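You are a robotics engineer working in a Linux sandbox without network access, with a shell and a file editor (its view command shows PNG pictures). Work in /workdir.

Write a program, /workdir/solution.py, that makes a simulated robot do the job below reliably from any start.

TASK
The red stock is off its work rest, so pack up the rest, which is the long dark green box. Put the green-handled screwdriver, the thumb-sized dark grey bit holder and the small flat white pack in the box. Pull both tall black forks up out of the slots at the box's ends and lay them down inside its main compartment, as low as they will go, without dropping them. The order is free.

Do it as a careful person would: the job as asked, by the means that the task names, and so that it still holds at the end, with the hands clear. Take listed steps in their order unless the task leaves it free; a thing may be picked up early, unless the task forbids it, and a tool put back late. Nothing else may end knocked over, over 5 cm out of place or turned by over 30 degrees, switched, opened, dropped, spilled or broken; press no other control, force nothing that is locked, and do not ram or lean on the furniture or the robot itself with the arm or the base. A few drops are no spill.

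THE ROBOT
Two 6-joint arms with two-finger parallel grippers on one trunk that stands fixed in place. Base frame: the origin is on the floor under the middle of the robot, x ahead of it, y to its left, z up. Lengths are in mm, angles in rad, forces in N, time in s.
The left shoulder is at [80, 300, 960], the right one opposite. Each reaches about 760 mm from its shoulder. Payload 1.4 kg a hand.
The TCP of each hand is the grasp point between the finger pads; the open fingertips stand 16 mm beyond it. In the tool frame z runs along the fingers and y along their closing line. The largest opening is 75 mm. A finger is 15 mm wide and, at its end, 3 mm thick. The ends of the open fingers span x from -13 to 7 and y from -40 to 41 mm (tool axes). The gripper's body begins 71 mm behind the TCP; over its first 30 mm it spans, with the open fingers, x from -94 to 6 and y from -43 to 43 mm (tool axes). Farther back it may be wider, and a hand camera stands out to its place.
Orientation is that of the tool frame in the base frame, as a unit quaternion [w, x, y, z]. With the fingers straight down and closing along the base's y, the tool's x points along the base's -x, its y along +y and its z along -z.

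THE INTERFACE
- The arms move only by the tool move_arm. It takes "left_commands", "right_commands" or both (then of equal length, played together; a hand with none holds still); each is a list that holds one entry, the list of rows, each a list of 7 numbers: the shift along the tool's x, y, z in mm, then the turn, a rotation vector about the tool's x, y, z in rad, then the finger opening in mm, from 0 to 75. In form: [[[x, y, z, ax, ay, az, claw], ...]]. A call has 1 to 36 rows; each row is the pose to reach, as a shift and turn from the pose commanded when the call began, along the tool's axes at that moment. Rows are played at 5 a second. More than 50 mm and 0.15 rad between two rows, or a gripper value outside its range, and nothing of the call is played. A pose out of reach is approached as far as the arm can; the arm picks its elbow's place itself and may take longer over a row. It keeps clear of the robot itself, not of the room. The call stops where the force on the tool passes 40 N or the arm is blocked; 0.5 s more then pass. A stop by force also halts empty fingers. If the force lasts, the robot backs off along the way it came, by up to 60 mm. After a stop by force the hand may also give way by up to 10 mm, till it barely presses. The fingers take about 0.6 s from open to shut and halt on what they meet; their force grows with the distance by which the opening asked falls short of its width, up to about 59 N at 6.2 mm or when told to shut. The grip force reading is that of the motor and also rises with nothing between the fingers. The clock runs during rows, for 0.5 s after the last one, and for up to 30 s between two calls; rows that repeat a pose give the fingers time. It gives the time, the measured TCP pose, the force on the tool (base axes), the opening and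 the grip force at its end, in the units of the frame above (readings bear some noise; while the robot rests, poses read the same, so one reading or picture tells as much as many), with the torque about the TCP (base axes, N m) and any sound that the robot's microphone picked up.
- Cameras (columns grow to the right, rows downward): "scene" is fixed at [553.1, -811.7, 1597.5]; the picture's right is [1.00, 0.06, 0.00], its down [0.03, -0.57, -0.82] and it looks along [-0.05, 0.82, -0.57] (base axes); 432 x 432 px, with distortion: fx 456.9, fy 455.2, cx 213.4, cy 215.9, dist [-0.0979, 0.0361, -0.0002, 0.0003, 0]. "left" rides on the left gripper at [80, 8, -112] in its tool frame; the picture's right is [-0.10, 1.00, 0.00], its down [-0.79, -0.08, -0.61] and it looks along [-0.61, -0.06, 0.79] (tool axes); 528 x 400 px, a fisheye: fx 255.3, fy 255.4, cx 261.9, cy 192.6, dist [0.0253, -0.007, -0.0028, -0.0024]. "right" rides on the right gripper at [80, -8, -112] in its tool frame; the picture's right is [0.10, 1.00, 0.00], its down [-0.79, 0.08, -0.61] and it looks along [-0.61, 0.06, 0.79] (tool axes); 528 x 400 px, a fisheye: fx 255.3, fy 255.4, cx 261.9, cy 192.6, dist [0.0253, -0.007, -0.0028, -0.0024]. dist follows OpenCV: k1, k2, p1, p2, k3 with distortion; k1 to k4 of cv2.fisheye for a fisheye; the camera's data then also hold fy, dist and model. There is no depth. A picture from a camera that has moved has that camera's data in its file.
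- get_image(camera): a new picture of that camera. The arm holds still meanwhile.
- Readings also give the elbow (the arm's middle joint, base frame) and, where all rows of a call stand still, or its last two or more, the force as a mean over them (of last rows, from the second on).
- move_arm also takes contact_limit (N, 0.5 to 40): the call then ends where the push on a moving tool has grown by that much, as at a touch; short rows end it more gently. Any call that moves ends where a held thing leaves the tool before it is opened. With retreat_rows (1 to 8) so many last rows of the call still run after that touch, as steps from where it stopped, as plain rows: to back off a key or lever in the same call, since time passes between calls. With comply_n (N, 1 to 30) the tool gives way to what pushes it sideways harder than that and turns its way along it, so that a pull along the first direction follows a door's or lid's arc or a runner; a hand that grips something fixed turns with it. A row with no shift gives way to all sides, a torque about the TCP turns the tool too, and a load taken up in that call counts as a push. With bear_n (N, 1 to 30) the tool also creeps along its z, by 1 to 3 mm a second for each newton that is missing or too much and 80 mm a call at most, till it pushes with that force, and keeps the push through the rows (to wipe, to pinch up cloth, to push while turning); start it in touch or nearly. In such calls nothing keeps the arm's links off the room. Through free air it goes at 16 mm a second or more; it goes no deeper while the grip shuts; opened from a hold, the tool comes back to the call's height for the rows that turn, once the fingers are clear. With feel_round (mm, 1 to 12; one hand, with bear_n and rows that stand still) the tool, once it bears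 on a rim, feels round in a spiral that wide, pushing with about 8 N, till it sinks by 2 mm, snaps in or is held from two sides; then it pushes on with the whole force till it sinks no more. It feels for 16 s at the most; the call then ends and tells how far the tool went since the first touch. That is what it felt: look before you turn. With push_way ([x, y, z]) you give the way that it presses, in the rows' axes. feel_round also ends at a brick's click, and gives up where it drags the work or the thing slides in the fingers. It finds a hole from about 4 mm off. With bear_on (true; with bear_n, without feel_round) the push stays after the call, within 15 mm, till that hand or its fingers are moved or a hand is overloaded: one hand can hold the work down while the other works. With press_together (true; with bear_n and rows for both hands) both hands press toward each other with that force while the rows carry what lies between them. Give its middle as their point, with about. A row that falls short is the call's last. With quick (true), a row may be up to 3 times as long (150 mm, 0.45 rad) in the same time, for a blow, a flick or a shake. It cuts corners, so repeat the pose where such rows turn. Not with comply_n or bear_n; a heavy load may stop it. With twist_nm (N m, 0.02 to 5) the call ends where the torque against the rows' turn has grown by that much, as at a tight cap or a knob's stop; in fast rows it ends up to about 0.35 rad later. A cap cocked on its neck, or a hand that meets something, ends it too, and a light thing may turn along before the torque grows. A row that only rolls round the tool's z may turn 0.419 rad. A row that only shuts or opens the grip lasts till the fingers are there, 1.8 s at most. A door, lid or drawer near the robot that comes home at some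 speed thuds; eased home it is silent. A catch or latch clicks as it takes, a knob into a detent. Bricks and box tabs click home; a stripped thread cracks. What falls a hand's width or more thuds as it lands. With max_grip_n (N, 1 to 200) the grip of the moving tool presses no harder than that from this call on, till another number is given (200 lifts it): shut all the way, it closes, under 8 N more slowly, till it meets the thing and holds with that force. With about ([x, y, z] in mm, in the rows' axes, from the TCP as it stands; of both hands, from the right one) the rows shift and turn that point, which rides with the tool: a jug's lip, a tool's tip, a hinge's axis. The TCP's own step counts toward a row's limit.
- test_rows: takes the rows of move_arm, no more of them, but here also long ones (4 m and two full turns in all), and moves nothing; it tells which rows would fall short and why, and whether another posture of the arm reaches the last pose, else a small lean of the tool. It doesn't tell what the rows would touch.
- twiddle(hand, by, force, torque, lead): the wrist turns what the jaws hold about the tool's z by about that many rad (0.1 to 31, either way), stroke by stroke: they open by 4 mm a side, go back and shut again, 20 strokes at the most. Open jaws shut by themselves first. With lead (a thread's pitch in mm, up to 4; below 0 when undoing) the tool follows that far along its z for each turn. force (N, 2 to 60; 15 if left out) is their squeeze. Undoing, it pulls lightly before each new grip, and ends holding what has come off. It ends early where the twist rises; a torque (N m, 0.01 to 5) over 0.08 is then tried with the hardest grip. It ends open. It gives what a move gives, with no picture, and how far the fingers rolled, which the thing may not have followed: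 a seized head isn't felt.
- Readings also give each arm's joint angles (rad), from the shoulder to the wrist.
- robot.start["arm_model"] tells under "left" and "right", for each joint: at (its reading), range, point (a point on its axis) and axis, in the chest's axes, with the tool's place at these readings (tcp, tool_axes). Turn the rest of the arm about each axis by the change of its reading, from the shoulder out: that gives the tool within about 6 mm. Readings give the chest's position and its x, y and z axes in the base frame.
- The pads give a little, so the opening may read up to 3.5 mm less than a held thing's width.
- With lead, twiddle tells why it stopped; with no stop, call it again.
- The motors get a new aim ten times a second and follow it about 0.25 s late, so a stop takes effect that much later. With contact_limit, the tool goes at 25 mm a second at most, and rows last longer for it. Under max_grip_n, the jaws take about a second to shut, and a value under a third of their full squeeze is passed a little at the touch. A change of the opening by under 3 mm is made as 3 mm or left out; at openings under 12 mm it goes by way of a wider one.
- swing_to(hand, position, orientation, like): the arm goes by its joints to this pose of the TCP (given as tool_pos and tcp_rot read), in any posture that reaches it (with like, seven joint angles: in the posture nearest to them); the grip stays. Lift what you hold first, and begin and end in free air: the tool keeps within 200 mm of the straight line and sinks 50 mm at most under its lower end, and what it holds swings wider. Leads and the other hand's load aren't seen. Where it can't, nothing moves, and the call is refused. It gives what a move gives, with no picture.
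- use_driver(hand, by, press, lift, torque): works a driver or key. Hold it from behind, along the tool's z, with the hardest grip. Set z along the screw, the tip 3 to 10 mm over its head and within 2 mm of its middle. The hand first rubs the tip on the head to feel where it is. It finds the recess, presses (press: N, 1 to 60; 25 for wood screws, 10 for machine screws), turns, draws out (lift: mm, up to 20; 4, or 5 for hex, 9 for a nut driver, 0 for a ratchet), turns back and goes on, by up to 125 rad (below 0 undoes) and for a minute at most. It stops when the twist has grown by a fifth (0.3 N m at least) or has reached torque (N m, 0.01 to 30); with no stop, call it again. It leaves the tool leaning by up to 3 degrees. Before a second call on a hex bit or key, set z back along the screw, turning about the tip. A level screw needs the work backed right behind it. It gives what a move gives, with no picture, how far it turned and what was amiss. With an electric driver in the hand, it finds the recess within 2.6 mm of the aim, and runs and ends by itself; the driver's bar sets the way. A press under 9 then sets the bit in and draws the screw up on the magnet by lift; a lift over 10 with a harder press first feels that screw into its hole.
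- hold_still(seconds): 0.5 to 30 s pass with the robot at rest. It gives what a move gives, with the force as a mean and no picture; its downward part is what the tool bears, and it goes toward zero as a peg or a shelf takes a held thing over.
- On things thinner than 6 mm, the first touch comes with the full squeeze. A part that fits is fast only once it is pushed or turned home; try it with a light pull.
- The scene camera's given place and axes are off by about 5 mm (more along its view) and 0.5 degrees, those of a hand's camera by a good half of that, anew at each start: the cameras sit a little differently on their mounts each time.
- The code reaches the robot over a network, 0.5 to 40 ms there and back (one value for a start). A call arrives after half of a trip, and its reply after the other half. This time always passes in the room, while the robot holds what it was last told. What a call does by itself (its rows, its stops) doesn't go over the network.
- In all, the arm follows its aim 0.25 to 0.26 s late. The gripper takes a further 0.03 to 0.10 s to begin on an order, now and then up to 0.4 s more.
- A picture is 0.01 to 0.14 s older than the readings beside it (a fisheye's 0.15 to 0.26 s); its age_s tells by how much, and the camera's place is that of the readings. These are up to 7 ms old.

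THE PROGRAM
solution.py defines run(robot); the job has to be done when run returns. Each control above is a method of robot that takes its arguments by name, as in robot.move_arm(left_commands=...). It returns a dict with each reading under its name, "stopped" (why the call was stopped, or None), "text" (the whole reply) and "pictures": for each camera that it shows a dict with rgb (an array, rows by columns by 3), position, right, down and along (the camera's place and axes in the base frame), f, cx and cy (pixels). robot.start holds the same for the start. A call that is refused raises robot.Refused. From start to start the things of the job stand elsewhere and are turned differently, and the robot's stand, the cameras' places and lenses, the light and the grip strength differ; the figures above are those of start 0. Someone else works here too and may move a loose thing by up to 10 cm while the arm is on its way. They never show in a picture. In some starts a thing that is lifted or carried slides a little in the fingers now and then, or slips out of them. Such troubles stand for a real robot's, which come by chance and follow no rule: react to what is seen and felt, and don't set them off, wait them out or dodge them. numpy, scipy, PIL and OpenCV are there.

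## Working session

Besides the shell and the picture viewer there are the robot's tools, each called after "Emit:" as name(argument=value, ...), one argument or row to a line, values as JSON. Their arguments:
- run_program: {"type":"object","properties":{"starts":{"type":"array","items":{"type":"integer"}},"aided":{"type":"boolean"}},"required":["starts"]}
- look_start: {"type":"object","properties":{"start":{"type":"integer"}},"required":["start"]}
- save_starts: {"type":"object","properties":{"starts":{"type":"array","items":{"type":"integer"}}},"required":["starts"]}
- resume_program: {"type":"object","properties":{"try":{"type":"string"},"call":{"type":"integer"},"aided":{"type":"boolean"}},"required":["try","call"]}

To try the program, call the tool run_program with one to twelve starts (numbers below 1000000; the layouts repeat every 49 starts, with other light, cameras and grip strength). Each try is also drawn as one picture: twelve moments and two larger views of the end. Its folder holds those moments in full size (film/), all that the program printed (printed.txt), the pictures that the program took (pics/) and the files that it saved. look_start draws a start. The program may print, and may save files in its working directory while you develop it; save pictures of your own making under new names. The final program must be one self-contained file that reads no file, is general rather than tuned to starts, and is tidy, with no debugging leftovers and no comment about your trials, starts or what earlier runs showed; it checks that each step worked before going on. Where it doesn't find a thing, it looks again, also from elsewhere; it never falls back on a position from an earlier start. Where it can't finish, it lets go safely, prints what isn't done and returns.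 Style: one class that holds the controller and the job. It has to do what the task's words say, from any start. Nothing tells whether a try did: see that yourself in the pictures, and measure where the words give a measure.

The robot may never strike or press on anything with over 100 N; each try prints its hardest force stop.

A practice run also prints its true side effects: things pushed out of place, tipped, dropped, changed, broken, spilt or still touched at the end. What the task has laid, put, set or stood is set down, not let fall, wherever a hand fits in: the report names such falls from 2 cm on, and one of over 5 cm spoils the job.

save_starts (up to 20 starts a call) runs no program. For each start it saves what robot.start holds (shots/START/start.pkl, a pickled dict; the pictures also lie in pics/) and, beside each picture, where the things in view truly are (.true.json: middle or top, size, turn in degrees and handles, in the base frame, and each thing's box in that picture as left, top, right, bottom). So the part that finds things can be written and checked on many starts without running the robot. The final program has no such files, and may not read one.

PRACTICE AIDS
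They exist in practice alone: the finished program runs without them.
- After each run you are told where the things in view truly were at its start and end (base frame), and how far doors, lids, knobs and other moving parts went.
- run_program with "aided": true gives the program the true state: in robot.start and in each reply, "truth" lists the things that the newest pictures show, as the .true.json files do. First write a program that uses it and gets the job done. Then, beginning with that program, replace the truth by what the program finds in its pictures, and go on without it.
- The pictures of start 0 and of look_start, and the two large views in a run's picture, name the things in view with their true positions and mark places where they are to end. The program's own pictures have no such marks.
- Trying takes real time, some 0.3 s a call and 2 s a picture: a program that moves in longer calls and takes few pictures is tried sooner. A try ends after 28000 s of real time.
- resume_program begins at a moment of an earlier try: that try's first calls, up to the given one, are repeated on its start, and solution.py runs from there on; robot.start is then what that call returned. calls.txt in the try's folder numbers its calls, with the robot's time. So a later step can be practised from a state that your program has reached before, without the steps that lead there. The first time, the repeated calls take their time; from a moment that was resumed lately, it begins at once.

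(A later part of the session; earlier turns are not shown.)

```bash
cd /workdir; cat src/base.py src/model.py
```

```text
import itertools

import cv2
import numpy as np
from scipy import ndimage
from scipy.spatial.transform import Rotation

SIDE = {'left': 1, 'right': -1}
OTHER = {'left': 'right', 'right': 'left'}
JOINTS = [0, 1, 3, 4, 5, 6]
RANGE = np.array([[-2.583, 3.019], [-1.536, 2.059], [0.035, 3.054],
                  [-1.536, 1.536], [0.035, 3.107], [-2.059, 2.059]])
UPPER, FORE, BEND = 264.0, np.hypot(245, 60), np.arctan2(60, 245)
DEG = np.pi / 180
BENCH = 900.0


def shift(x=0.0, y=0.0, z=0.0):
    """Translations as 4 x 4 matrices; like all helpers here it takes arrays too."""
    p = np.stack(np.broadcast_arrays(x, y, z), -1)
    T = np.tile(np.eye(4), p.shape[:-1] + (1, 1))
    T[..., :3, 3] = p
    return T


def turn(axis, angle):
    i, j = {'x': (1, 2), 'y': (2, 0), 'z': (0, 1)}[axis]
    T = np.tile(np.eye(4), np.shape(angle) + (1, 1))
    T[..., i, i] = T[..., j, j] = np.cos(angle)
    T[..., j, i], T[..., i, j] = np.sin(angle), -np.sin(angle)
    return T


def from_twist(v):
    """A pose from a shift and a rotation vector."""
    v = np.asarray(v, float)
    T = shift(v[..., 0], v[..., 1], v[..., 2])
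    T[..., :3, :3] = Rotation.from_rotvec(v[..., 3:].reshape(-1, 3)).as_matrix().reshape(T[..., :3, :3].shape)
    return T


def to_twist(T):
    spin = Rotation.from_matrix(T[..., :3, :3].reshape(-1, 3, 3)).as_rotvec()
    return np.concatenate([T[..., :3, 3], spin.reshape(T[..., :3, 3].shape)], -1)


def apply(T, points):
    return np.asarray(points) @ np.swapaxes(T[..., :3, :3], -1, -2) + T[..., None, :3, 3]


def unit(v):
    return v / np.maximum(np.linalg.norm(v, axis=-1, keepdims=True), 1e-9)


inv = np.linalg.inv
DOWN = turn('y', np.pi)


def links(side, q):
    """Frames of upper arm, forearm, wrist and tool for the six joint angles."""
    q = np.moveaxis(np.asarray(q, float), -1, 0)
    upper = shift(60, 300 * side, 960) @ turn('z', -side * q[0]) @ shift(20) @ turn('y', q[1])
    fore = upper @ shift(z=UPPER) @ turn('y', q[2] - np.pi / 2)
    wrist = fore @ shift(245, 0, 60) @ turn('y', q[3] - np.pi / 2)
    tool = wrist @ shift(z=-74) @ turn('x', side * (q[4] - np.pi / 2)) @ turn('z', side * q[5])
    return upper, fore, wrist, tool @ DOWN @ shift(44, 0, 166.3)


def fk(side, q):
    return links(side, q)[-1]


def ik(side, T):
    """Joint angles for tool poses; where the arm is too short, the elbow comes out overstretched."""
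    W = shift(-60, -300 * side, -960) @ T @ shift(-44, 0, -166.3) @ DOWN
    yaw = np.arctan2(W[..., 1, 3], W[..., 0, 3])
    W = turn('z', -yaw) @ W
    swing = np.arcsin(np.clip(-W[..., 1, 2], -1, 1))
    pitch = np.arctan2(W[..., 0, 2], W[..., 2, 2])
    roll = np.arctan2(W[..., 1, 0], W[..., 1, 1])
    r, z = W[..., 0, 3] - 20 + 74 * np.sin(pitch), W[..., 2, 3] + 74 * np.cos(pitch)
    c = (r * r + z * z - UPPER ** 2 - FORE ** 2) / (2 * UPPER * FORE)
    elbow = np.arccos(np.clip(c, -1, 1)) - np.sqrt(np.maximum(c - 1, 0))
    lean = np.arctan2(r, z) - np.arctan2(FORE * np.sin(elbow), UPPER + FORE * np.cos(elbow))
    nod = (pitch - lean - elbow - BEND + 2 * np.pi) % (2 * np.pi) - np.pi
    return np.stack([-side * yaw, lean, elbow + BEND, nod, np.pi / 2 + side * swing, side * roll], -1)


def project(picture, points):
    """Pixels of points given in the camera's frame."""
    k = picture['dist']
    x, y, z = np.moveaxis(points, -1, 0)
    if picture['model'] == 'fisheye':
        r = np.maximum(np.hypot(x, y), 1e-9)
        a = np.arctan2(r, z)
        gain = a * np.polyval([k[3], k[2], k[1], k[0], 1], a * a) / r
    else:
        z = np.maximum(z, 1e-3)
        gain = np.polyval([k[1], k[0], 1], np.minimum((x * x + y * y) / z ** 2, 2)) / z
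    return np.stack([picture['f'] * gain * x + picture['cx'], picture['fy'] * gain * y + picture['cy']], -1)


def unproject(picture, pixels):
    """Unit rays of pixels in the camera's frame."""
    k = picture['dist']
    xy = (np.asarray(pixels, float) - [picture['cx'], picture['cy']]) / [picture['f'], picture['fy']]
    d = a = np.maximum(np.linalg.norm(xy, axis=-1, keepdims=True), 1e-9)
    fisheye = picture['model'] == 'fisheye'
    for _ in range(8):
        a = d / np.polyval([k[3], k[2], k[1], k[0], 1] if fisheye else [k[1], k[0], 1], a * a)
    a = a if fisheye else np.arctan(a)
    return np.concatenate([xy / d * np.sin(a), np.cos(a)], -1)


def between(A, B, count):
    """Poses on the straight way from A to B, both included."""
    t = np.linspace(0, 1, count).reshape((-1,) + (1,) * (np.broadcast(A, B).ndim - 1))
    return A @ from_twist(t * to_twist(inv(A) @ B))


def search(score, low, high, size=240, rounds=14):
    """The parameters within bounds that score best, and their score. In each slice of the first parameter's range
    a swarm starts from the best of many random tries, and learns from round to round where to go and how to spread."""
    rng = np.random.default_rng(0)
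    low, span = np.array(low, float), np.subtract(high, low)
    count, swarms = len(low), max(size // 40, 1)
    weights = np.log((size // swarms // 4 + 0.5) / np.arange(1, size // swarms // 4 + 1))
    weights /= weights.sum()
    tried = rng.random((4 * size, count))
    tried[:, 0] = np.linspace(0, 1, len(tried))
    scores = score(low + span * tried)
    middles = tried[[part[scores[part].argmax()] for part in np.array_split(np.arange(len(tried)), swarms)]]
    best = scores.max(), tried[scores.argmax()]
    spreads = np.eye(count) * (0.3 * len(tried) ** (-1 / np.count_nonzero(span))) ** 2
    for _ in range(rounds):
        steps = rng.normal(size=(swarms, size // swarms, count)) @ np.swapaxes(np.linalg.cholesky(spreads), -1, -2)
        tried = np.clip(middles[:, None] + steps, 0, 1)
        scores = score(low + span * tried.reshape(-1, count))
        if scores.max() > best[0]:
            best = scores.max(), tried.reshape(-1, count)[scores.argmax()]
        ranks = np.argsort(-scores.reshape(swarms, -1))[:, :len(weights), None]
        steps = np.take_along_axis(tried, ranks, 1) - middles[:, None]
        middles = middles + weights @ steps
        spreads = 0.7 * spreads + 0.3 * (np.swapaxes(steps, 1, 2) * weights) @ steps + 1e-9 * np.eye(count)
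    return low + span * best[1], best[0]


def along(corners, step=10.0, closed=True):
    """Points at even steps along a polygon or polyline."""
    c = np.asarray(corners, float)
    ends = zip(c, np.roll(c, -1, 0) if closed else c[1:])
    return np.concatenate([np.linspace(a, b, int(np.linalg.norm(b - a) / step) + 1, endpoint=False)
                           for a, b in ends] + [c[-1:]] * (not closed))


def rounded(x, y, half_x, half_y, radius):
    """Signed distance from a rectangle with round corners."""
    a, b = abs(x) - half_x + radius, abs(y) - half_y + radius
    return np.hypot(np.maximum(a, 0), np.maximum(b, 0)) + np.minimum(np.maximum(a, b), 0) - radius


def block_distance(T, half, points):
    d = abs((points - T[:3, 3]) @ T[:3, :3]) - half
    return np.linalg.norm(np.maximum(d, 0), axis=-1) + np.minimum(d.max(-1), 0)


# The hand in the tool frame. A finger's y is counted from its pad.
FINGER = np.concatenate([
    along([(7, 0, 16), (-13, 0, 16), (-95, 0, -64), (7, 0, -64)], 14),
    along([(7, 3, 16), (-13, 3, 16), (-95, 26, -64), (7, 26, -64)], 10),
    along([(-8, 3, 16), (-40, 26, -64)], 12, False)])
PALM = np.concatenate([along([(7, 43, z), (-94, 43, z), (-94, -43, z), (7, -43, z)], 18) for z in (-71, -101)])
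BALLS = [(3, x, 0, -114, 13) for x in range(0, 70, 16)] + [(3, 85, 0, -117, 21)]
BALLS += [(3, -44, 0, z, 33) for z in (-120, -145, -170)]
BALLS += [(2, 0, 0, 0, 46), (2, 0, 0, -45, 44), (2, 45, 0, -74, 40), (2, 75, 0, -74, 40)]
BALLS += [(1, x, 0, 60, 40) for x in range(20, 220, 40)] + [(0, 0, 0, z, 45) for z in range(60, 290, 50)]
BALLS = np.array(BALLS, float)


def hand_parts(opening):
    """Points of the palm and of the two fingers."""
    half = np.multiply.outer(opening, [0, 0.5, 0])[..., None, :]
    return [PALM + 0 * half, FINGER + half, (FINGER + half) * [1, -1, 1]]


# The box about the middle of its base: x across, y along it.
FLOOR, LEDGE, RIM = 12.0, 98.0, 115.0


def box_height(x, y):
    inner = rounded(x, y, 98, 258, 22)
    height = np.interp(inner, [0, 18, 27, 27.1], [FLOOR, LEDGE, LEDGE, RIM])
    holder = (abs(x + 5) < 65) & ((y < -240) | (y > 233))
    ribs = (abs(abs(x + 5) - 61) < 4) & ((y < -226) | (y > 195))
    height = np.where(holder | ribs, np.maximum(height, 103), height)
    handles = (abs(x) < 62) & (abs(y) < 310)
    return np.where(rounded(x, y, 133, 292, 50) < 0, height, RIM * handles)


# Half outlines of the forks: across, and up from the foot.
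FORK_THICK, FORK_MIDDLE, FORK_WEIGHT, PULL = 25.0, 100.0, 1.3, 80.0
FORKS = {
    'wide fork': [(54, 0), (56, 55), (55, 150), (46, 170), (52, 185), (55, 218), (36, 218), (23, 171), (0, 131)],
    'narrow fork': [(54, 0), (56, 55), (52, 112), (47, 116), (47, 140), (39, 146), (39, 158), (51, 169), (47, 195),
                    (52, 225), (50, 231), (25, 231), (17, 172), (0, 135)]}


def edge_grasp(up, out, dip):
    """The tool's pose in a fork's frame when it reaches in over the near edge and holds the fork by its faces."""
    return shift(-out, 0, up) @ turn('y', dip - np.pi / 2) @ DOWN


def tilted(pose, way, angle):
    """A lying fork's pose with its near edge raised about its far edge."""
    return pose @ shift(55, way * FORK_THICK / 2) @ turn('z', way * angle) @ shift(-55, -way * FORK_THICK / 2)


# The cans that are kept in the box: radius along their length.
CANS = {'degreaser': [(-62, 26), (62, 26)],
        'oil can': [(-69, 30.5), (46, 30.5), (58, 25), (65, 12), (71, 10), (72, 7), (87, 7)]}

# The small things about their middles.
SCREWDRIVER = [(-40, 8), (-36, 11.5), (-15, 12.5), (12, 11), (30, 7.5), (40, 9), (48, 7), (50, 2.5), (102, 2.5)]
BIT_HOLDER = [(-20, 9), (-17, 9.8), (6, 9.8), (11, 7.5), (12, 4.8), (32, 4.8)]
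PACK = np.array([18.0, 7.0, 25.0])
# Where each may be held along its length.
ITEMS = {'screwdriver': (-22, 10), 'bit holder': (-8, 5), 'pack': (-17, 17)}
# Where they may go, across and along the box, best first. What stands fits beside the near wall; what lies
# needs the open middle, where the forks will slope over it.
STANDING_ROOM = [((-85, -45), (30, 190)), ((-85, -55), (-210, 30))]
LYING_ROOM = [((-45, 35), (-110, -75)), ((-85, 60), (-200, 190))]
# The strip of bench between the robot and the box.
STRIP = np.stack(np.meshgrid(np.arange(-320, -60, 3.0), np.arange(-420, 330, 3.0), indexing='ij'), -1)

CELL = 2.5
GRID = np.stack(np.meshgrid(np.arange(-200, 200, CELL), np.arange(-370, 370, CELL), indexing='ij'), -1)
BOX_HEIGHTS = box_height(*np.moveaxis(GRID, -1, 0))
LEVELS = CELL * np.arange(76)
UNDER_RIM = (abs(GRID[..., :1]) > 106 + 0.2 * LEVELS) & (LEVELS < 90)


def distance_field(heights, undersides=0 * BOX_HEIGHTS):
    hollow = (LEVELS >= BOX_HEIGHTS[..., None]) & (LEVELS < undersides[..., None])
    solid = (LEVELS < heights[..., None]) & ~hollow & ~UNDER_RIM
    steps = ndimage.distance_transform_edt(~solid) - ndimage.distance_transform_edt(solid) + solid - 0.5
    return (CELL * steps).astype(np.float32)


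def field_distance(field, points):
    cell = (points - [*GRID[0, 0], 0]) / CELL
    inside = np.clip(cell, 0, np.array(field.shape) - 1)
    d = ndimage.map_coordinates(field, np.moveaxis(inside, -1, 0), order=1)
    return np.hypot(np.maximum(d, 0), CELL * np.linalg.norm(cell - inside, axis=-1)) + np.minimum(d, 0)


def cells(points):
    """Where points of the box frame lie on the grid."""
    index = np.clip(np.round((points[..., :2] - GRID[0, 0]) / CELL), 0, np.array(GRID.shape[:2]) - 1)
    return tuple(np.moveaxis(index.astype(int), -1, 0))


def height_map(things):
    """The heights in and round the box with things lying in it, and those of the things' undersides."""
    heights, undersides = BOX_HEIGHTS.copy(), BOX_HEIGHTS + 200
    for name, pose in things.items():
        points = apply(pose, SHAPES[name]['dense'])
        np.maximum.at(heights, cells(points), points[:, 2])
        np.minimum.at(undersides, cells(points), points[:, 2])
    return heights, undersides


PARKED = np.array([-25, -25, 85, 80, 90, 0]) * DEG
SLOTS = {'wide fork': shift(-2, 253, 50), 'narrow fork': shift(-2, -260, 50)}
PULLS = {'wide fork': 'left', 'narrow fork': 'right'}
POSTURES = np.array([[8, 2, 91, 78, 90, 0], [7, -12, 97, 60, 84, 77], [44, 25, 48, 70, 115, 7],
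                     [28, -12, 97, 60, 96, -77], [-29, -10, 94, 48, 38, -17]]) * DEG


def fitness(clear, slack):
    """Zero for a pose with room to spare and joints well within their range, far below for one that is ruled out."""
    return 2 * np.minimum(clear - 9, 0) + 12 * np.minimum(clear - 4, 0) + np.minimum(slack - 5, 0) + 6 * np.minimum(slack - 1, 0)
```

```bash
cd /workdir; cat src/edges.py src/ctrl.py
```

```text
def loft(rings, step, dark=True):
    """Samples of the edges of a solid through counter-clockwise rings, given from its bottom to its top.

    Each holds a point, the edge's direction and the normals of its two faces (turned inward on a pale thing)."""
    around, up = np.roll(rings, -1, 1) - rings, np.diff(rings, axis=0)
    sides = unit(np.cross(around[:-1], up)) * (1 if dark else -1)
    top = 0 * sides[:1] + [0, 0, 1 if dark else -1]
    faces = np.concatenate([-top, sides, top])
    edges = np.concatenate([np.stack([rings, around, faces[:-1], faces[1:]], 2),
                            np.stack([rings[:-1], up, sides, np.roll(sides, 1, 1)], 2)]).reshape(-1, 4, 3)
    counts = (np.linalg.norm(edges[:, 1], axis=1) / step + 0.7).astype(int)
    return np.array([(start + span * (k + 0.5) / count, unit(span), a, b)
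                     for (start, span, a, b), count in zip(edges, counts) for k in range(count)])


def prism(outline, low, high, step=8.0, dark=True):
    return loft(np.array([[(x, y, z) for x, y in outline] for z in (low, high)], float), step, dark)


def lathe(profile, sides=12):
    """The rings of a round thing, from its radius at some heights."""
    a = np.linspace(0, 2 * np.pi, sides, endpoint=False)
    return np.array([np.c_[r * np.cos(a), r * np.sin(a), z + 0 * a] for z, r in profile])


def moved(T, edges):
    return edges @ T[:3, :3].T + np.outer([1, 0, 0, 0], T[:3, 3])


def oblong(half_x, half_y, radius, steps=5):
    a = np.linspace(0, np.pi / 2, steps)
    quarter = np.c_[half_x - radius + radius * np.cos(a), half_y - radius + radius * np.sin(a)]
    return np.r_[quarter, quarter[::-1] * [-1, 1], -quarter, quarter[::-1] * [1, -1]]


def round_shape(profile, dark, shown=None):
    """`lies` holds the attitudes in which a thing can rest on a top, each with the edges that show then."""
    edges = loft(lathe(profile[:shown]), 4 if dark else 6, dark)
    lying = shift(z=max(r for _, r in profile)) @ turn('y', np.pi / 2)
    return {'edges': edges, 'lies': [(lying, moved(lying, edges))],
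            'outer': lathe(along(profile, 14, False), 8).reshape(-1, 3),
            'dense': lathe(along(profile, 1.5, False), 90).reshape(-1, 3)}


def holder_shape():
    """The bit holder can also stand, and then shows its dark socket."""
    shape, upright, top = round_shape(BIT_HOLDER, True, 4), shift(z=-BIT_HOLDER[0][0]), BIT_HOLDER[-1][0]
    socket = loft(lathe([(top - 0.1, 3.0), (top, 3.0)]), 4)
    shape['lies'].insert(0, (upright, moved(upright, np.r_[shape['edges'], socket])))
    return shape


def flat_shape(outline, thickness, dark):
    """A plate that stands in the x-z plane."""
    grid = np.mgrid[-60:60:1.5, 0:240:1.5].reshape(2, -1).T
    inside = grid[[cv2.pointPolygonTest(np.float32(outline), point.tolist(), False) >= 0 for point in grid]]

    def faces(points):
        return np.concatenate([np.insert(points, 1, side * thickness / 2, 1) for side in (-1, 1)])

    return {'edges': moved(turn('x', np.pi / 2), prism(outline, -thickness / 2, thickness / 2, 8, dark)),
            'outer': faces(along(outline, 12)), 'dense': faces(inside), 'inner': faces(inside[(inside % 12 == 0).all(1)])}


def pack_shape():
    """The sides of the pack are as pale as the bench, so only its upper face counts as an outline."""
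    grid = np.mgrid[-1:1:25j, -1:1:11j, -1:1:35j].reshape(3, -1).T * PACK
    coarse = np.mgrid[-1:1:4j, -1:1:2j, -1:1:5j].reshape(3, -1).T * PACK
    lies = []
    for attitude in (np.eye(4), turn('x', np.pi / 2), turn('y', np.pi / 2)):
        x, y, z = abs(attitude[:3, :3] @ PACK)
        lies.append((shift(z=z) @ attitude, prism([(x, y), (-x, y), (-x, -y), (x, -y)], 2 * z - 0.1, 2 * z, 4, False)))
    return {'outer': coarse, 'dense': grid, 'lies': lies}


def box_edges():
    """The rim, but for the handles, and the three sides of the label that the rim leaves in sight."""
    rim = prism(oblong(134.3, 293, 52.6), 105.8, 111, 12)
    label = prism([(-33, -136.6), (29, -136.6), (29, 95), (-33, 95)], 0, 0.1, 6, dark=False)
    label = label[(label[:, 0, 0] < 25) & (label[:, 0, 2] > 0.09)]
    return np.r_[rim[abs(rim[:, 0, 0]) > 65], moved(shift(-122.5, 0, 55) @ turn('y', -1.816), label)]


BOX_EDGES = box_edges()
SHAPES = {name: flat_shape(half + [(-x, z) for x, z in half[-2::-1]], FORK_THICK, True) for name, half in FORKS.items()}
SHAPES.update({name: round_shape(profile, False) for name, profile in CANS.items()})
SHAPES.update({'screwdriver': round_shape(SCREWDRIVER, True, 7), 'bit holder': holder_shape(), 'pack': pack_shape()})


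def bounds(name, pose):
    """The block that encloses a thing: its middle's pose and its half sizes."""
    low, high = SHAPES[name]['outer'].min(0), SHAPES[name]['outer'].max(0)
    return pose @ shift(*(low + high) / 2), (high - low) / 2


def sample(image, pixels):
    """Values at pixels of any shape, 0 outside the picture."""
    flat = np.resize(pixels.astype(np.float32), (pixels[..., 0].size // 1000 + 1, 1000, 2))
    values = cv2.remap(image, flat, None, cv2.INTER_LINEAR).reshape((-1,) + image.shape[2:])
    return values[:pixels[..., 0].size].reshape(pixels.shape[:-1] + image.shape[2:])


def hide(view, mask, points):
    """Clears the part of a mask that a convex thing covers."""
    if points[:, 2].min() > 0:
        cv2.fillConvexPoly(mask, cv2.convexHull(project(view, points).astype(np.int32)), 0)


def silhouette(view, T, edges):
    """Pixels of the edges, their outward directions and which of them outline the thing, at poses in the camera's frame."""
    point, way, a, b = (edges[:, k] @ np.swapaxes(T[..., :3, :3], -1, -2) for k in range(4))
    point = point + T[..., None, :3, 3]
    out = unit(np.cross(point, way))
    out *= np.sign((out * (a + b)).sum(-1, keepdims=True))
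    pixels = project(view, point)
    seen = ((a * point).sum(-1) * (b * point).sum(-1) < 0) & (point[..., 2] > 20) & (sample(view['mask'], pixels) > 0)
    return pixels, unit(project(view, point + out) - pixels), seen


def contrast(view, T, edges, spans):
    """How much brighter it is some pixels outside the edges than inside, summed, for each pose."""
    pixels, out, seen = silhouette(view, T, edges)
    steps = [sample(view['grey'], pixels + span * out) - sample(view['grey'], pixels - span * out) for span in spans]
    return (np.tanh(np.array(steps) / 60) * seen).sum((0, -1))


def find_edges(view, T, edges, reach):
    """The edges that show within `reach` pixels of where they are expected, their rays, and how many should show."""
    pixels, out, seen = silhouette(view, T, edges)
    pixels, out, edges = pixels[seen], out[seen], edges[seen]
    steps = np.arange(-reach, reach + 0.1, 0.5)
    rise = (sample(view['slope'], pixels[:, None] + steps[:, None] * out[:, None]) * out[:, None]).sum(-1)
    best = (rise * (1 - 0.5 * (steps / reach) ** 2)).argmax(1).clip(1, len(steps) - 2)
    a, b, c = np.take_along_axis(rise, best[:, None] + [-1, 0, 1], 1).T
    found = (b > 4) & (b >= a) & (b >= c)
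    offset = steps[best] + 0.25 * (a - c) / np.minimum(a - 2 * b + c, -1e-6)
    return edges[found], unproject(view, (pixels + offset[:, None] * out)[found]), len(edges)


def edge_miss(T, edges, rays):
    """Angles by which rays miss their edges, each at its own pose in the camera's frame."""
    point, way = ((T[..., :3, :3] @ edges[:, k, :, None])[..., 0] for k in range(2))
    return (unit(np.cross(point + T[..., :3, 3], way)) * rays).sum(-1)


def least_squares(residuals, x, spread, scales):
    """Robust Gauss-Newton steps; `spread` is how far each parameter is likely to be from zero."""
    for scale in scales:
        r = residuals(x)
        J = np.stack([(residuals(x + step / 1000) - r) * 1000 for step in np.diag(spread)], 1)
        weighted = J.T / (scale ** 2 + r ** 2)
        x = x - spread * np.linalg.solve(weighted @ J + np.eye(len(x)), weighted @ r + x / spread)
    return x


def features(view):
    """Descriptors and rays of the picture's distinct points."""
    grey, mask = (cv2.resize(view[name].astype(np.uint8), None, fx=2, fy=2, interpolation=cv2.INTER_CUBIC)
                  for name in ('grey', 'mask'))
    points, descriptors = cv2.SIFT_create(2000, contrastThreshold=0.015).detectAndCompute(grey, mask)
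    pixels = np.array([point.pt for point in points]) / 2 - 0.375
    return np.sqrt(descriptors / descriptors.sum(1, keepdims=True)), unproject(view, pixels)


def match(a, b):
    """Pairs of rays that see the same points in two pictures."""
    likeness = a[0] @ b[0].T
    i, j = np.arange(len(likeness)), likeness.argmax(1)
    best, mutual = likeness[i, j], likeness.argmax(0)[j] == i
    likeness[i, j] = 0
    clear = mutual & (1 - best < 0.64 * (1 - likeness.max(1)))
    rays = np.stack([a[1][clear], b[1][j[clear]]], 1)
    if len(rays) > 15:
        _, agree = cv2.findEssentialMat(*(rays[:, k, :2] / rays[:, k, 2:] for k in (0, 1)),
                                        np.eye(3), cv2.RANSAC, 0.99, 0.005, 200)
        if agree is not None and agree.sum() > 15:
            return np.random.default_rng(0).permutation(rays[agree[:, 0] > 0])[:50]
    return rays[:0]


def ray_miss(eyes, rays):
    """Angles by which pairs of rays miss each other."""
    rays = (eyes[..., :3, :3] @ rays[..., None])[..., 0]
    normals = np.cross((eyes[:, 0, :3, 3] - eyes[:, 1, :3, 3])[:, None], rays)
    return (normals[:, 0] * rays[:, 1]).sum(-1) / np.sqrt((normals ** 2).sum((1, 2)) + 1)


# Likely errors: of the joint readings and of a camera on its mount, and the joints' play from move to move.
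ERROR = np.r_[np.array([1.5, 1.5, 1.5, 3, 3, 4]) * DEG, 2.5, 2.5, 3.5, 0.005, 0.005, 0.005]
CAMERAS = {'left': ERROR, 'right': ERROR, 'scene': 2 * ERROR}
PLAY = np.array([0.15, 0.1, 0.1, 0.15, 0.15, 0.15]) * DEG
FRICTION = np.array([0.15, 0.45, 0.28, 0.25, 0.22, 0.27]) * DEG
GRAZE = 7.5  # bench and floor count as this much lower, since a fingertip may graze them
STIFFNESS = np.array([80, 80, 80, 10, 10, 10]) * 1000.0


def sag(q):
    """How far the shoulder gives beyond its reading under the arm's weight."""
    reach = UPPER * np.sin(q[..., 1]) + FORE * np.sin(q[..., 1] + q[..., 2] - BEND)
    return (reach[..., None] - 300) * [0, 0.0015 * DEG, 0, 0, 0, 0]


class Trouble(Exception):
    """A step did not work."""


class Packer:
    """Calibrates the arms on what the hands see, then packs the rest."""

    def __init__(self, robot):
        self.robot, self.state = robot, robot.start
        self.error = {camera: np.zeros(12) for camera in CAMERAS}
        self.lag = {hand: np.zeros(6) for hand in SIDE}  # how far friction makes each joint trail its command
        self.lead = {hand: np.zeros(6) for hand in SIDE}  # how far each is commanded ahead to bear the load
        self.opening = {hand: 75.0 for hand in SIDE}
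        self.held = {}  # by hand: the name of what it holds and the tool's pose in that thing's frame
        self.box = self.site = np.eye(4)  # where the box is, and where it was at first
        self.standing = dict(SLOTS)  # the forks still in their slots, in the box frame
        self.blocks = {}  # other obstacles by name: pose and half sizes
        self.lying = {}  # the small things that were seen on the bench
        self.packed = {}  # the things that lie in the box, in its frame
        self.sweeps = -1
        self.map_box()

    def note(self, *a): pass
    def peek(self, *a): pass
    def where(self, *a): pass

    # Moving

    def call(self, name, **arguments):
        reply = getattr(self.robot, name)(**arguments)
        if 'time' in reply:
            self.state = reply
        return reply

    def reading(self, hand):
        return np.array(self.state[hand + '_joint angles'])[JOINTS]

    def joints(self, hand):
        q = self.reading(hand)
        return q + sag(q) + self.error[hand][:6]

    def pose(self, hand):
        return fk(SIDE[hand], self.joints(hand))

    def width(self, hand):
        return self.state[hand + '_grip_width']

    def load(self, hand):
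        """Points of the held thing in the tool frame."""
        if hand not in self.held:
            return np.zeros((0, 3))
        name, grasp = self.held[hand]
        return apply(inv(grasp), SHAPES[name]['outer'])

    def droop(self, hand, q):
        """How far the joints give under the weight of a held fork."""
        name, grasp = self.held.get(hand, (None, None))
        if name not in FORKS:
            return 0 * q
        middle = apply(inv(grasp), [[0, 0, FORK_MIDDLE]])
        up, down = (apply(fk(SIDE[hand], q[:, None] + step * np.eye(6)), middle)[..., 0, 2] for step in (0.005, -0.005))
        return FORK_WEIGHT * 100 * (up - down) / STIFFNESS

    def play(self, hand, path, opening=None, pace=30.0):
        """Follows true tool poses at `pace` mm a row, easing in and out. Tells whether it ran to the end."""
        side = SIDE[hand]
        path = np.concatenate([self.pose(hand)[None], path])
        steps = to_twist(inv(path[:-1]) @ path[1:])
        lengths = np.maximum(np.linalg.norm(steps[:, :3], axis=1), 300 * np.linalg.norm(steps[:, 3:], axis=1))
        marks = np.r_[0, np.cumsum(lengths + 1e-6)]
        count = int(np.ceil(1.4 * marks[-1] / pace))
        t = np.minimum(np.arange(count + 2) / count, 1)
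        t -= 0.3 * np.sin(2 * np.pi * t) / (2 * np.pi)
        at = np.minimum(np.interp(t * marks[-1], marks, np.arange(len(marks))), len(steps) - 1e-9)
        q = ik(side, path[at.astype(int)] @ from_twist(steps[at.astype(int)] * (at % 1)[:, None]))
        if self.slack(hand, q).min() < min(self.slack(hand, q[0]), 0) - 8:
            raise Trouble(f'the {hand} arm does not reach that far')
        leads = self.droop(hand, q)
        leads += (1 - t[:, None]) * (self.lead[hand] - leads[0])
        q = q - sag(q) - self.error[hand][:6]
        lags = [self.lag[hand]]
        for step in np.diff(q, axis=0):
            lags.append(np.clip(lags[-1] + step, -FRICTION, FRICTION))
        poses = fk(side, q + lags + leads)
        openings = self.opening[hand] + t * (0 if opening is None else opening - self.opening[hand])
        for part in np.array_split(np.arange(1, len(t)), (len(t) + 34) // 36):
            rows = np.c_[to_twist(inv(poses[part[0] - 1]) @ poses[part]), openings[part].clip(0, 75)]
            reply = self.call('move_arm', **{hand + '_commands': [rows.tolist()]})
            last = part[-1]
            self.lag[hand] = np.clip(q[last] + lags[last] - self.reading(hand), -FRICTION, FRICTION)
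            self.lead[hand], self.opening[hand] = leads[last], openings[last]
            if reply['stopped'] or 'out of reach' in reply['text']:
                self.call('hold_still', seconds=1.0)
                return False
        return True

    def miss(self, hand, target):
        """How far the tool is from a pose; a degree counts as a millimetre."""
        return np.linalg.norm(to_twist(inv(self.pose(hand)) @ target) / [1, 1, 1, DEG, DEG, DEG])

    def follow(self, hand, path, opening=None, pace=8.0, give_up=14.0):
        """Goes through poses one by one, each from where the soft joints have got to, unless it is held back."""
        openings = np.linspace(self.opening[hand], self.opening[hand] if opening is None else opening, len(path) + 1)
        for T, opening in zip(path, openings[1:]):
            self.play(hand, T[None], opening, pace)
            self.check_hold(hand)
            if self.miss(hand, T) > give_up:
                return False
        return True

    def settle(self, hand, target, within=2.5):
        for _ in range(3):
            if self.miss(hand, target) > within:
                self.play(hand, between(self.pose(hand), target, 4)[2:3], pace=8)
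        return self.miss(hand, target)

    def grip(self, hand, opening, **limits):
        self.opening[hand] = opening
        self.call('move_arm', **{hand + '_commands': [[[0.0] * 6 + [float(opening)]] * 3]}, **limits)
        return self.width(hand)

    def go(self, hand, target, room=20.0, pace=40.0):
        """Goes round all obstacles to a pose in free air."""
        for _ in range(3):
            way = self.route(hand, self.joints(hand), ik(SIDE[hand], target), room)
            if way is None:
                self.withdraw(hand)
                continue
            arrived = self.play(hand, fk(SIDE[hand], way), pace=pace)
            self.check_hold(hand)
            if arrived:
                return
        raise Trouble(f'the {hand} arm does not get through')

    def check_hold(self, hand):
        if hand in self.held and self.width(hand) < 4:
            del self.held[hand]
            raise Trouble('it slipped out of the fingers')

    def park(self, hand):
        if abs(self.joints(hand) - PARKED).max() > 0.2:
            self.go(hand, fk(SIDE[hand], PARKED))

    # Keeping clear

    def map_box(self, without=None):
        self.ground, undersides = height_map({name: pose for name, pose in self.packed.items() if name != without})
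        self.field = distance_field(self.ground - GRAZE * (self.ground == FLOOR), undersides)

    def distance(self, points, skip=()):
        """How far points are from the bench and from all obstacles but those named."""
        d = np.minimum(field_distance(self.field, apply(inv(self.box), points)), points[..., 2] - self.box[2, 3] + GRAZE)
        forks = {name: bounds(name, self.box @ pose) for name, pose in self.standing.items()}
        for name, block in {**forks, **self.blocks}.items():
            if name not in skip:
                d = np.minimum(d, block_distance(*block, points))
        return d

    def balls(self, hand, q):
        """Middles of the balls that cover the arm, the wrist and the camera."""
        frames = np.stack(links(SIDE[hand], q), -3)[..., BALLS[:, 0].astype(int), :, :]
        return apply(frames, BALLS[:, None, 1:4])[..., 0, :]

    def slack(self, hand, q):
        """Degrees that the tightest joint has left; an almost straight elbow counts as its limit."""
        q = q - self.error[hand][:6]
        left = np.minimum(q - RANGE[:, 0], RANGE[:, 1] - q)
        return np.minimum(left.min(-1), q[..., 2] - BEND - 14 * DEG) / DEG

    def room(self, hand, T, opening, load=None, skip=()):
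        """Clearance of the arm, and of its load, at tool poses, and the slack of its joints."""
        q = ik(SIDE[hand], T)
        points = np.concatenate(hand_parts(opening) + ([] if load is None else [load]), -2)
        d = np.concatenate([self.distance(apply(T, points), skip), self.distance(self.balls(hand, q), skip) - BALLS[:, 4]], -1)
        return d.min(-1) + np.minimum(d, 0).sum(-1), self.slack(hand, q)

    def way_out(self, hand, start, opening, least=5):
        """Tool poses from a tight place into free air; each step is chosen for the room that lies ahead."""
        path, load, ahead = [start], self.load(hand), np.array([0.5, 1, 2, 3])[:, None, None]

        def steps(X):
            return np.concatenate([12 * unit(X[..., :3]), X[..., 3:]], -1)

        def score(X):
            clear, slack = self.room(hand, path[-1] @ from_twist(ahead * steps(X)), opening, load, ['strip'])
            up_and_back = unit(X[:, :3]) @ (path[-1][2, :3] - [0, 0, 1])
            return ((np.minimum(slack - 5, 0) - 10 * np.exp(-clear / 10)).sum(0) + 2 * up_and_back
                    - 10 * np.linalg.norm(X[:, 3:], axis=1))

        def free(T):
            lowest = apply(inv(self.box) @ T, np.r_[[[0, 0, 16]], load])[:, 2].min()
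            return self.room(hand, T, opening, load)[0] > 22 and (lowest > RIM or len(path) > 10)

        while len(path) <= least or not free(path[-1]):
            if len(path) > 25:
                raise Trouble(f'there is no free way for the {hand} hand')
            limit = np.repeat([1, 0.06], 3)
            path.append(path[-1] @ from_twist(steps(search(score, -limit, limit, 48, 7)[0])))

    def route(self, hand, start, goal, room):
        """Joint angles along a short way that keeps clear of the things and of the robot itself, or None."""
        others = self.balls(OTHER[hand], self.joints(OTHER[hand]))
        own, load = BALLS[:, 0] < 2, self.load(hand)
        opening = self.width(hand)

        def clearance(q):
            T, balls = fk(SIDE[hand], q), self.balls(hand, q)
            outer = np.concatenate([apply(T, np.r_[PALM[::6], [[0, 0, 16]], load[::3]]), balls[:, BALLS[:, 0] == 3]], 1)
            to_own = np.linalg.norm(outer[:, :, None] - balls[:, None, own], axis=-1) - BALLS[own, 4]
            to_other = np.linalg.norm(outer[:, :, None] - others, axis=-1) - BALLS[:, 4] - 40
            return np.min([self.room(hand, T, opening, load)[0], to_own.min((1, 2)), to_other.min((1, 2)),
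                           outer[..., 0].min(1) - 120], 0)

        def length(a, b):
            return np.linalg.norm((b - a) * [450, 450, 400, 250, 200, 120], axis=-1)

        ends = clearance(np.array([start, goal])) - 2

        def leg(a, b):
            return np.linspace(a, b, int(length(a, b) / 12) + 2)[1:]

        def free(q):
            need = np.minimum(room, np.minimum(ends[0] + 0.15 * length(q, start), ends[1] + 0.15 * length(q, goal)))
            return all((clearance(q[k]) >= need[k]).all() for k in (slice(None, None, 5), slice(None)))

        if free(leg(start, goal)):
            return leg(start, goal)
        rng = np.random.default_rng(0)
        vias = start + rng.uniform(-0.2, 1.2, (1500, 1)) * (goal - start)
        vias += rng.random((1500, 1)) * rng.normal([0, -0.5, 0, 0, 0, 0], [0.4, 0.4, 0.5, 0.5, 0.3, 0.5], (1500, 6))
        vias = vias[self.slack(hand, vias) > 4]
        vias = vias[clearance(vias) > room]
        trees = [[start]], [[goal]]  # chains of vias that can be reached from either end
        for via in vias[np.argsort(length(start, vias) + length(vias, goal))]:
            for tree in trees:
                for chain in (tree[0], min(tree, key=lambda chain: length(chain[-1], via))):
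                    if free(leg(chain[-1], via)):
                        tree.append(chain + [via])
                        break
            out, back = (tree[-1] for tree in trees)
            if out[-1] is back[-1]:
                chain = out + back[-2::-1]
                return np.concatenate([leg(a, b) for a, b in zip(chain, chain[1:])])
        return None
```

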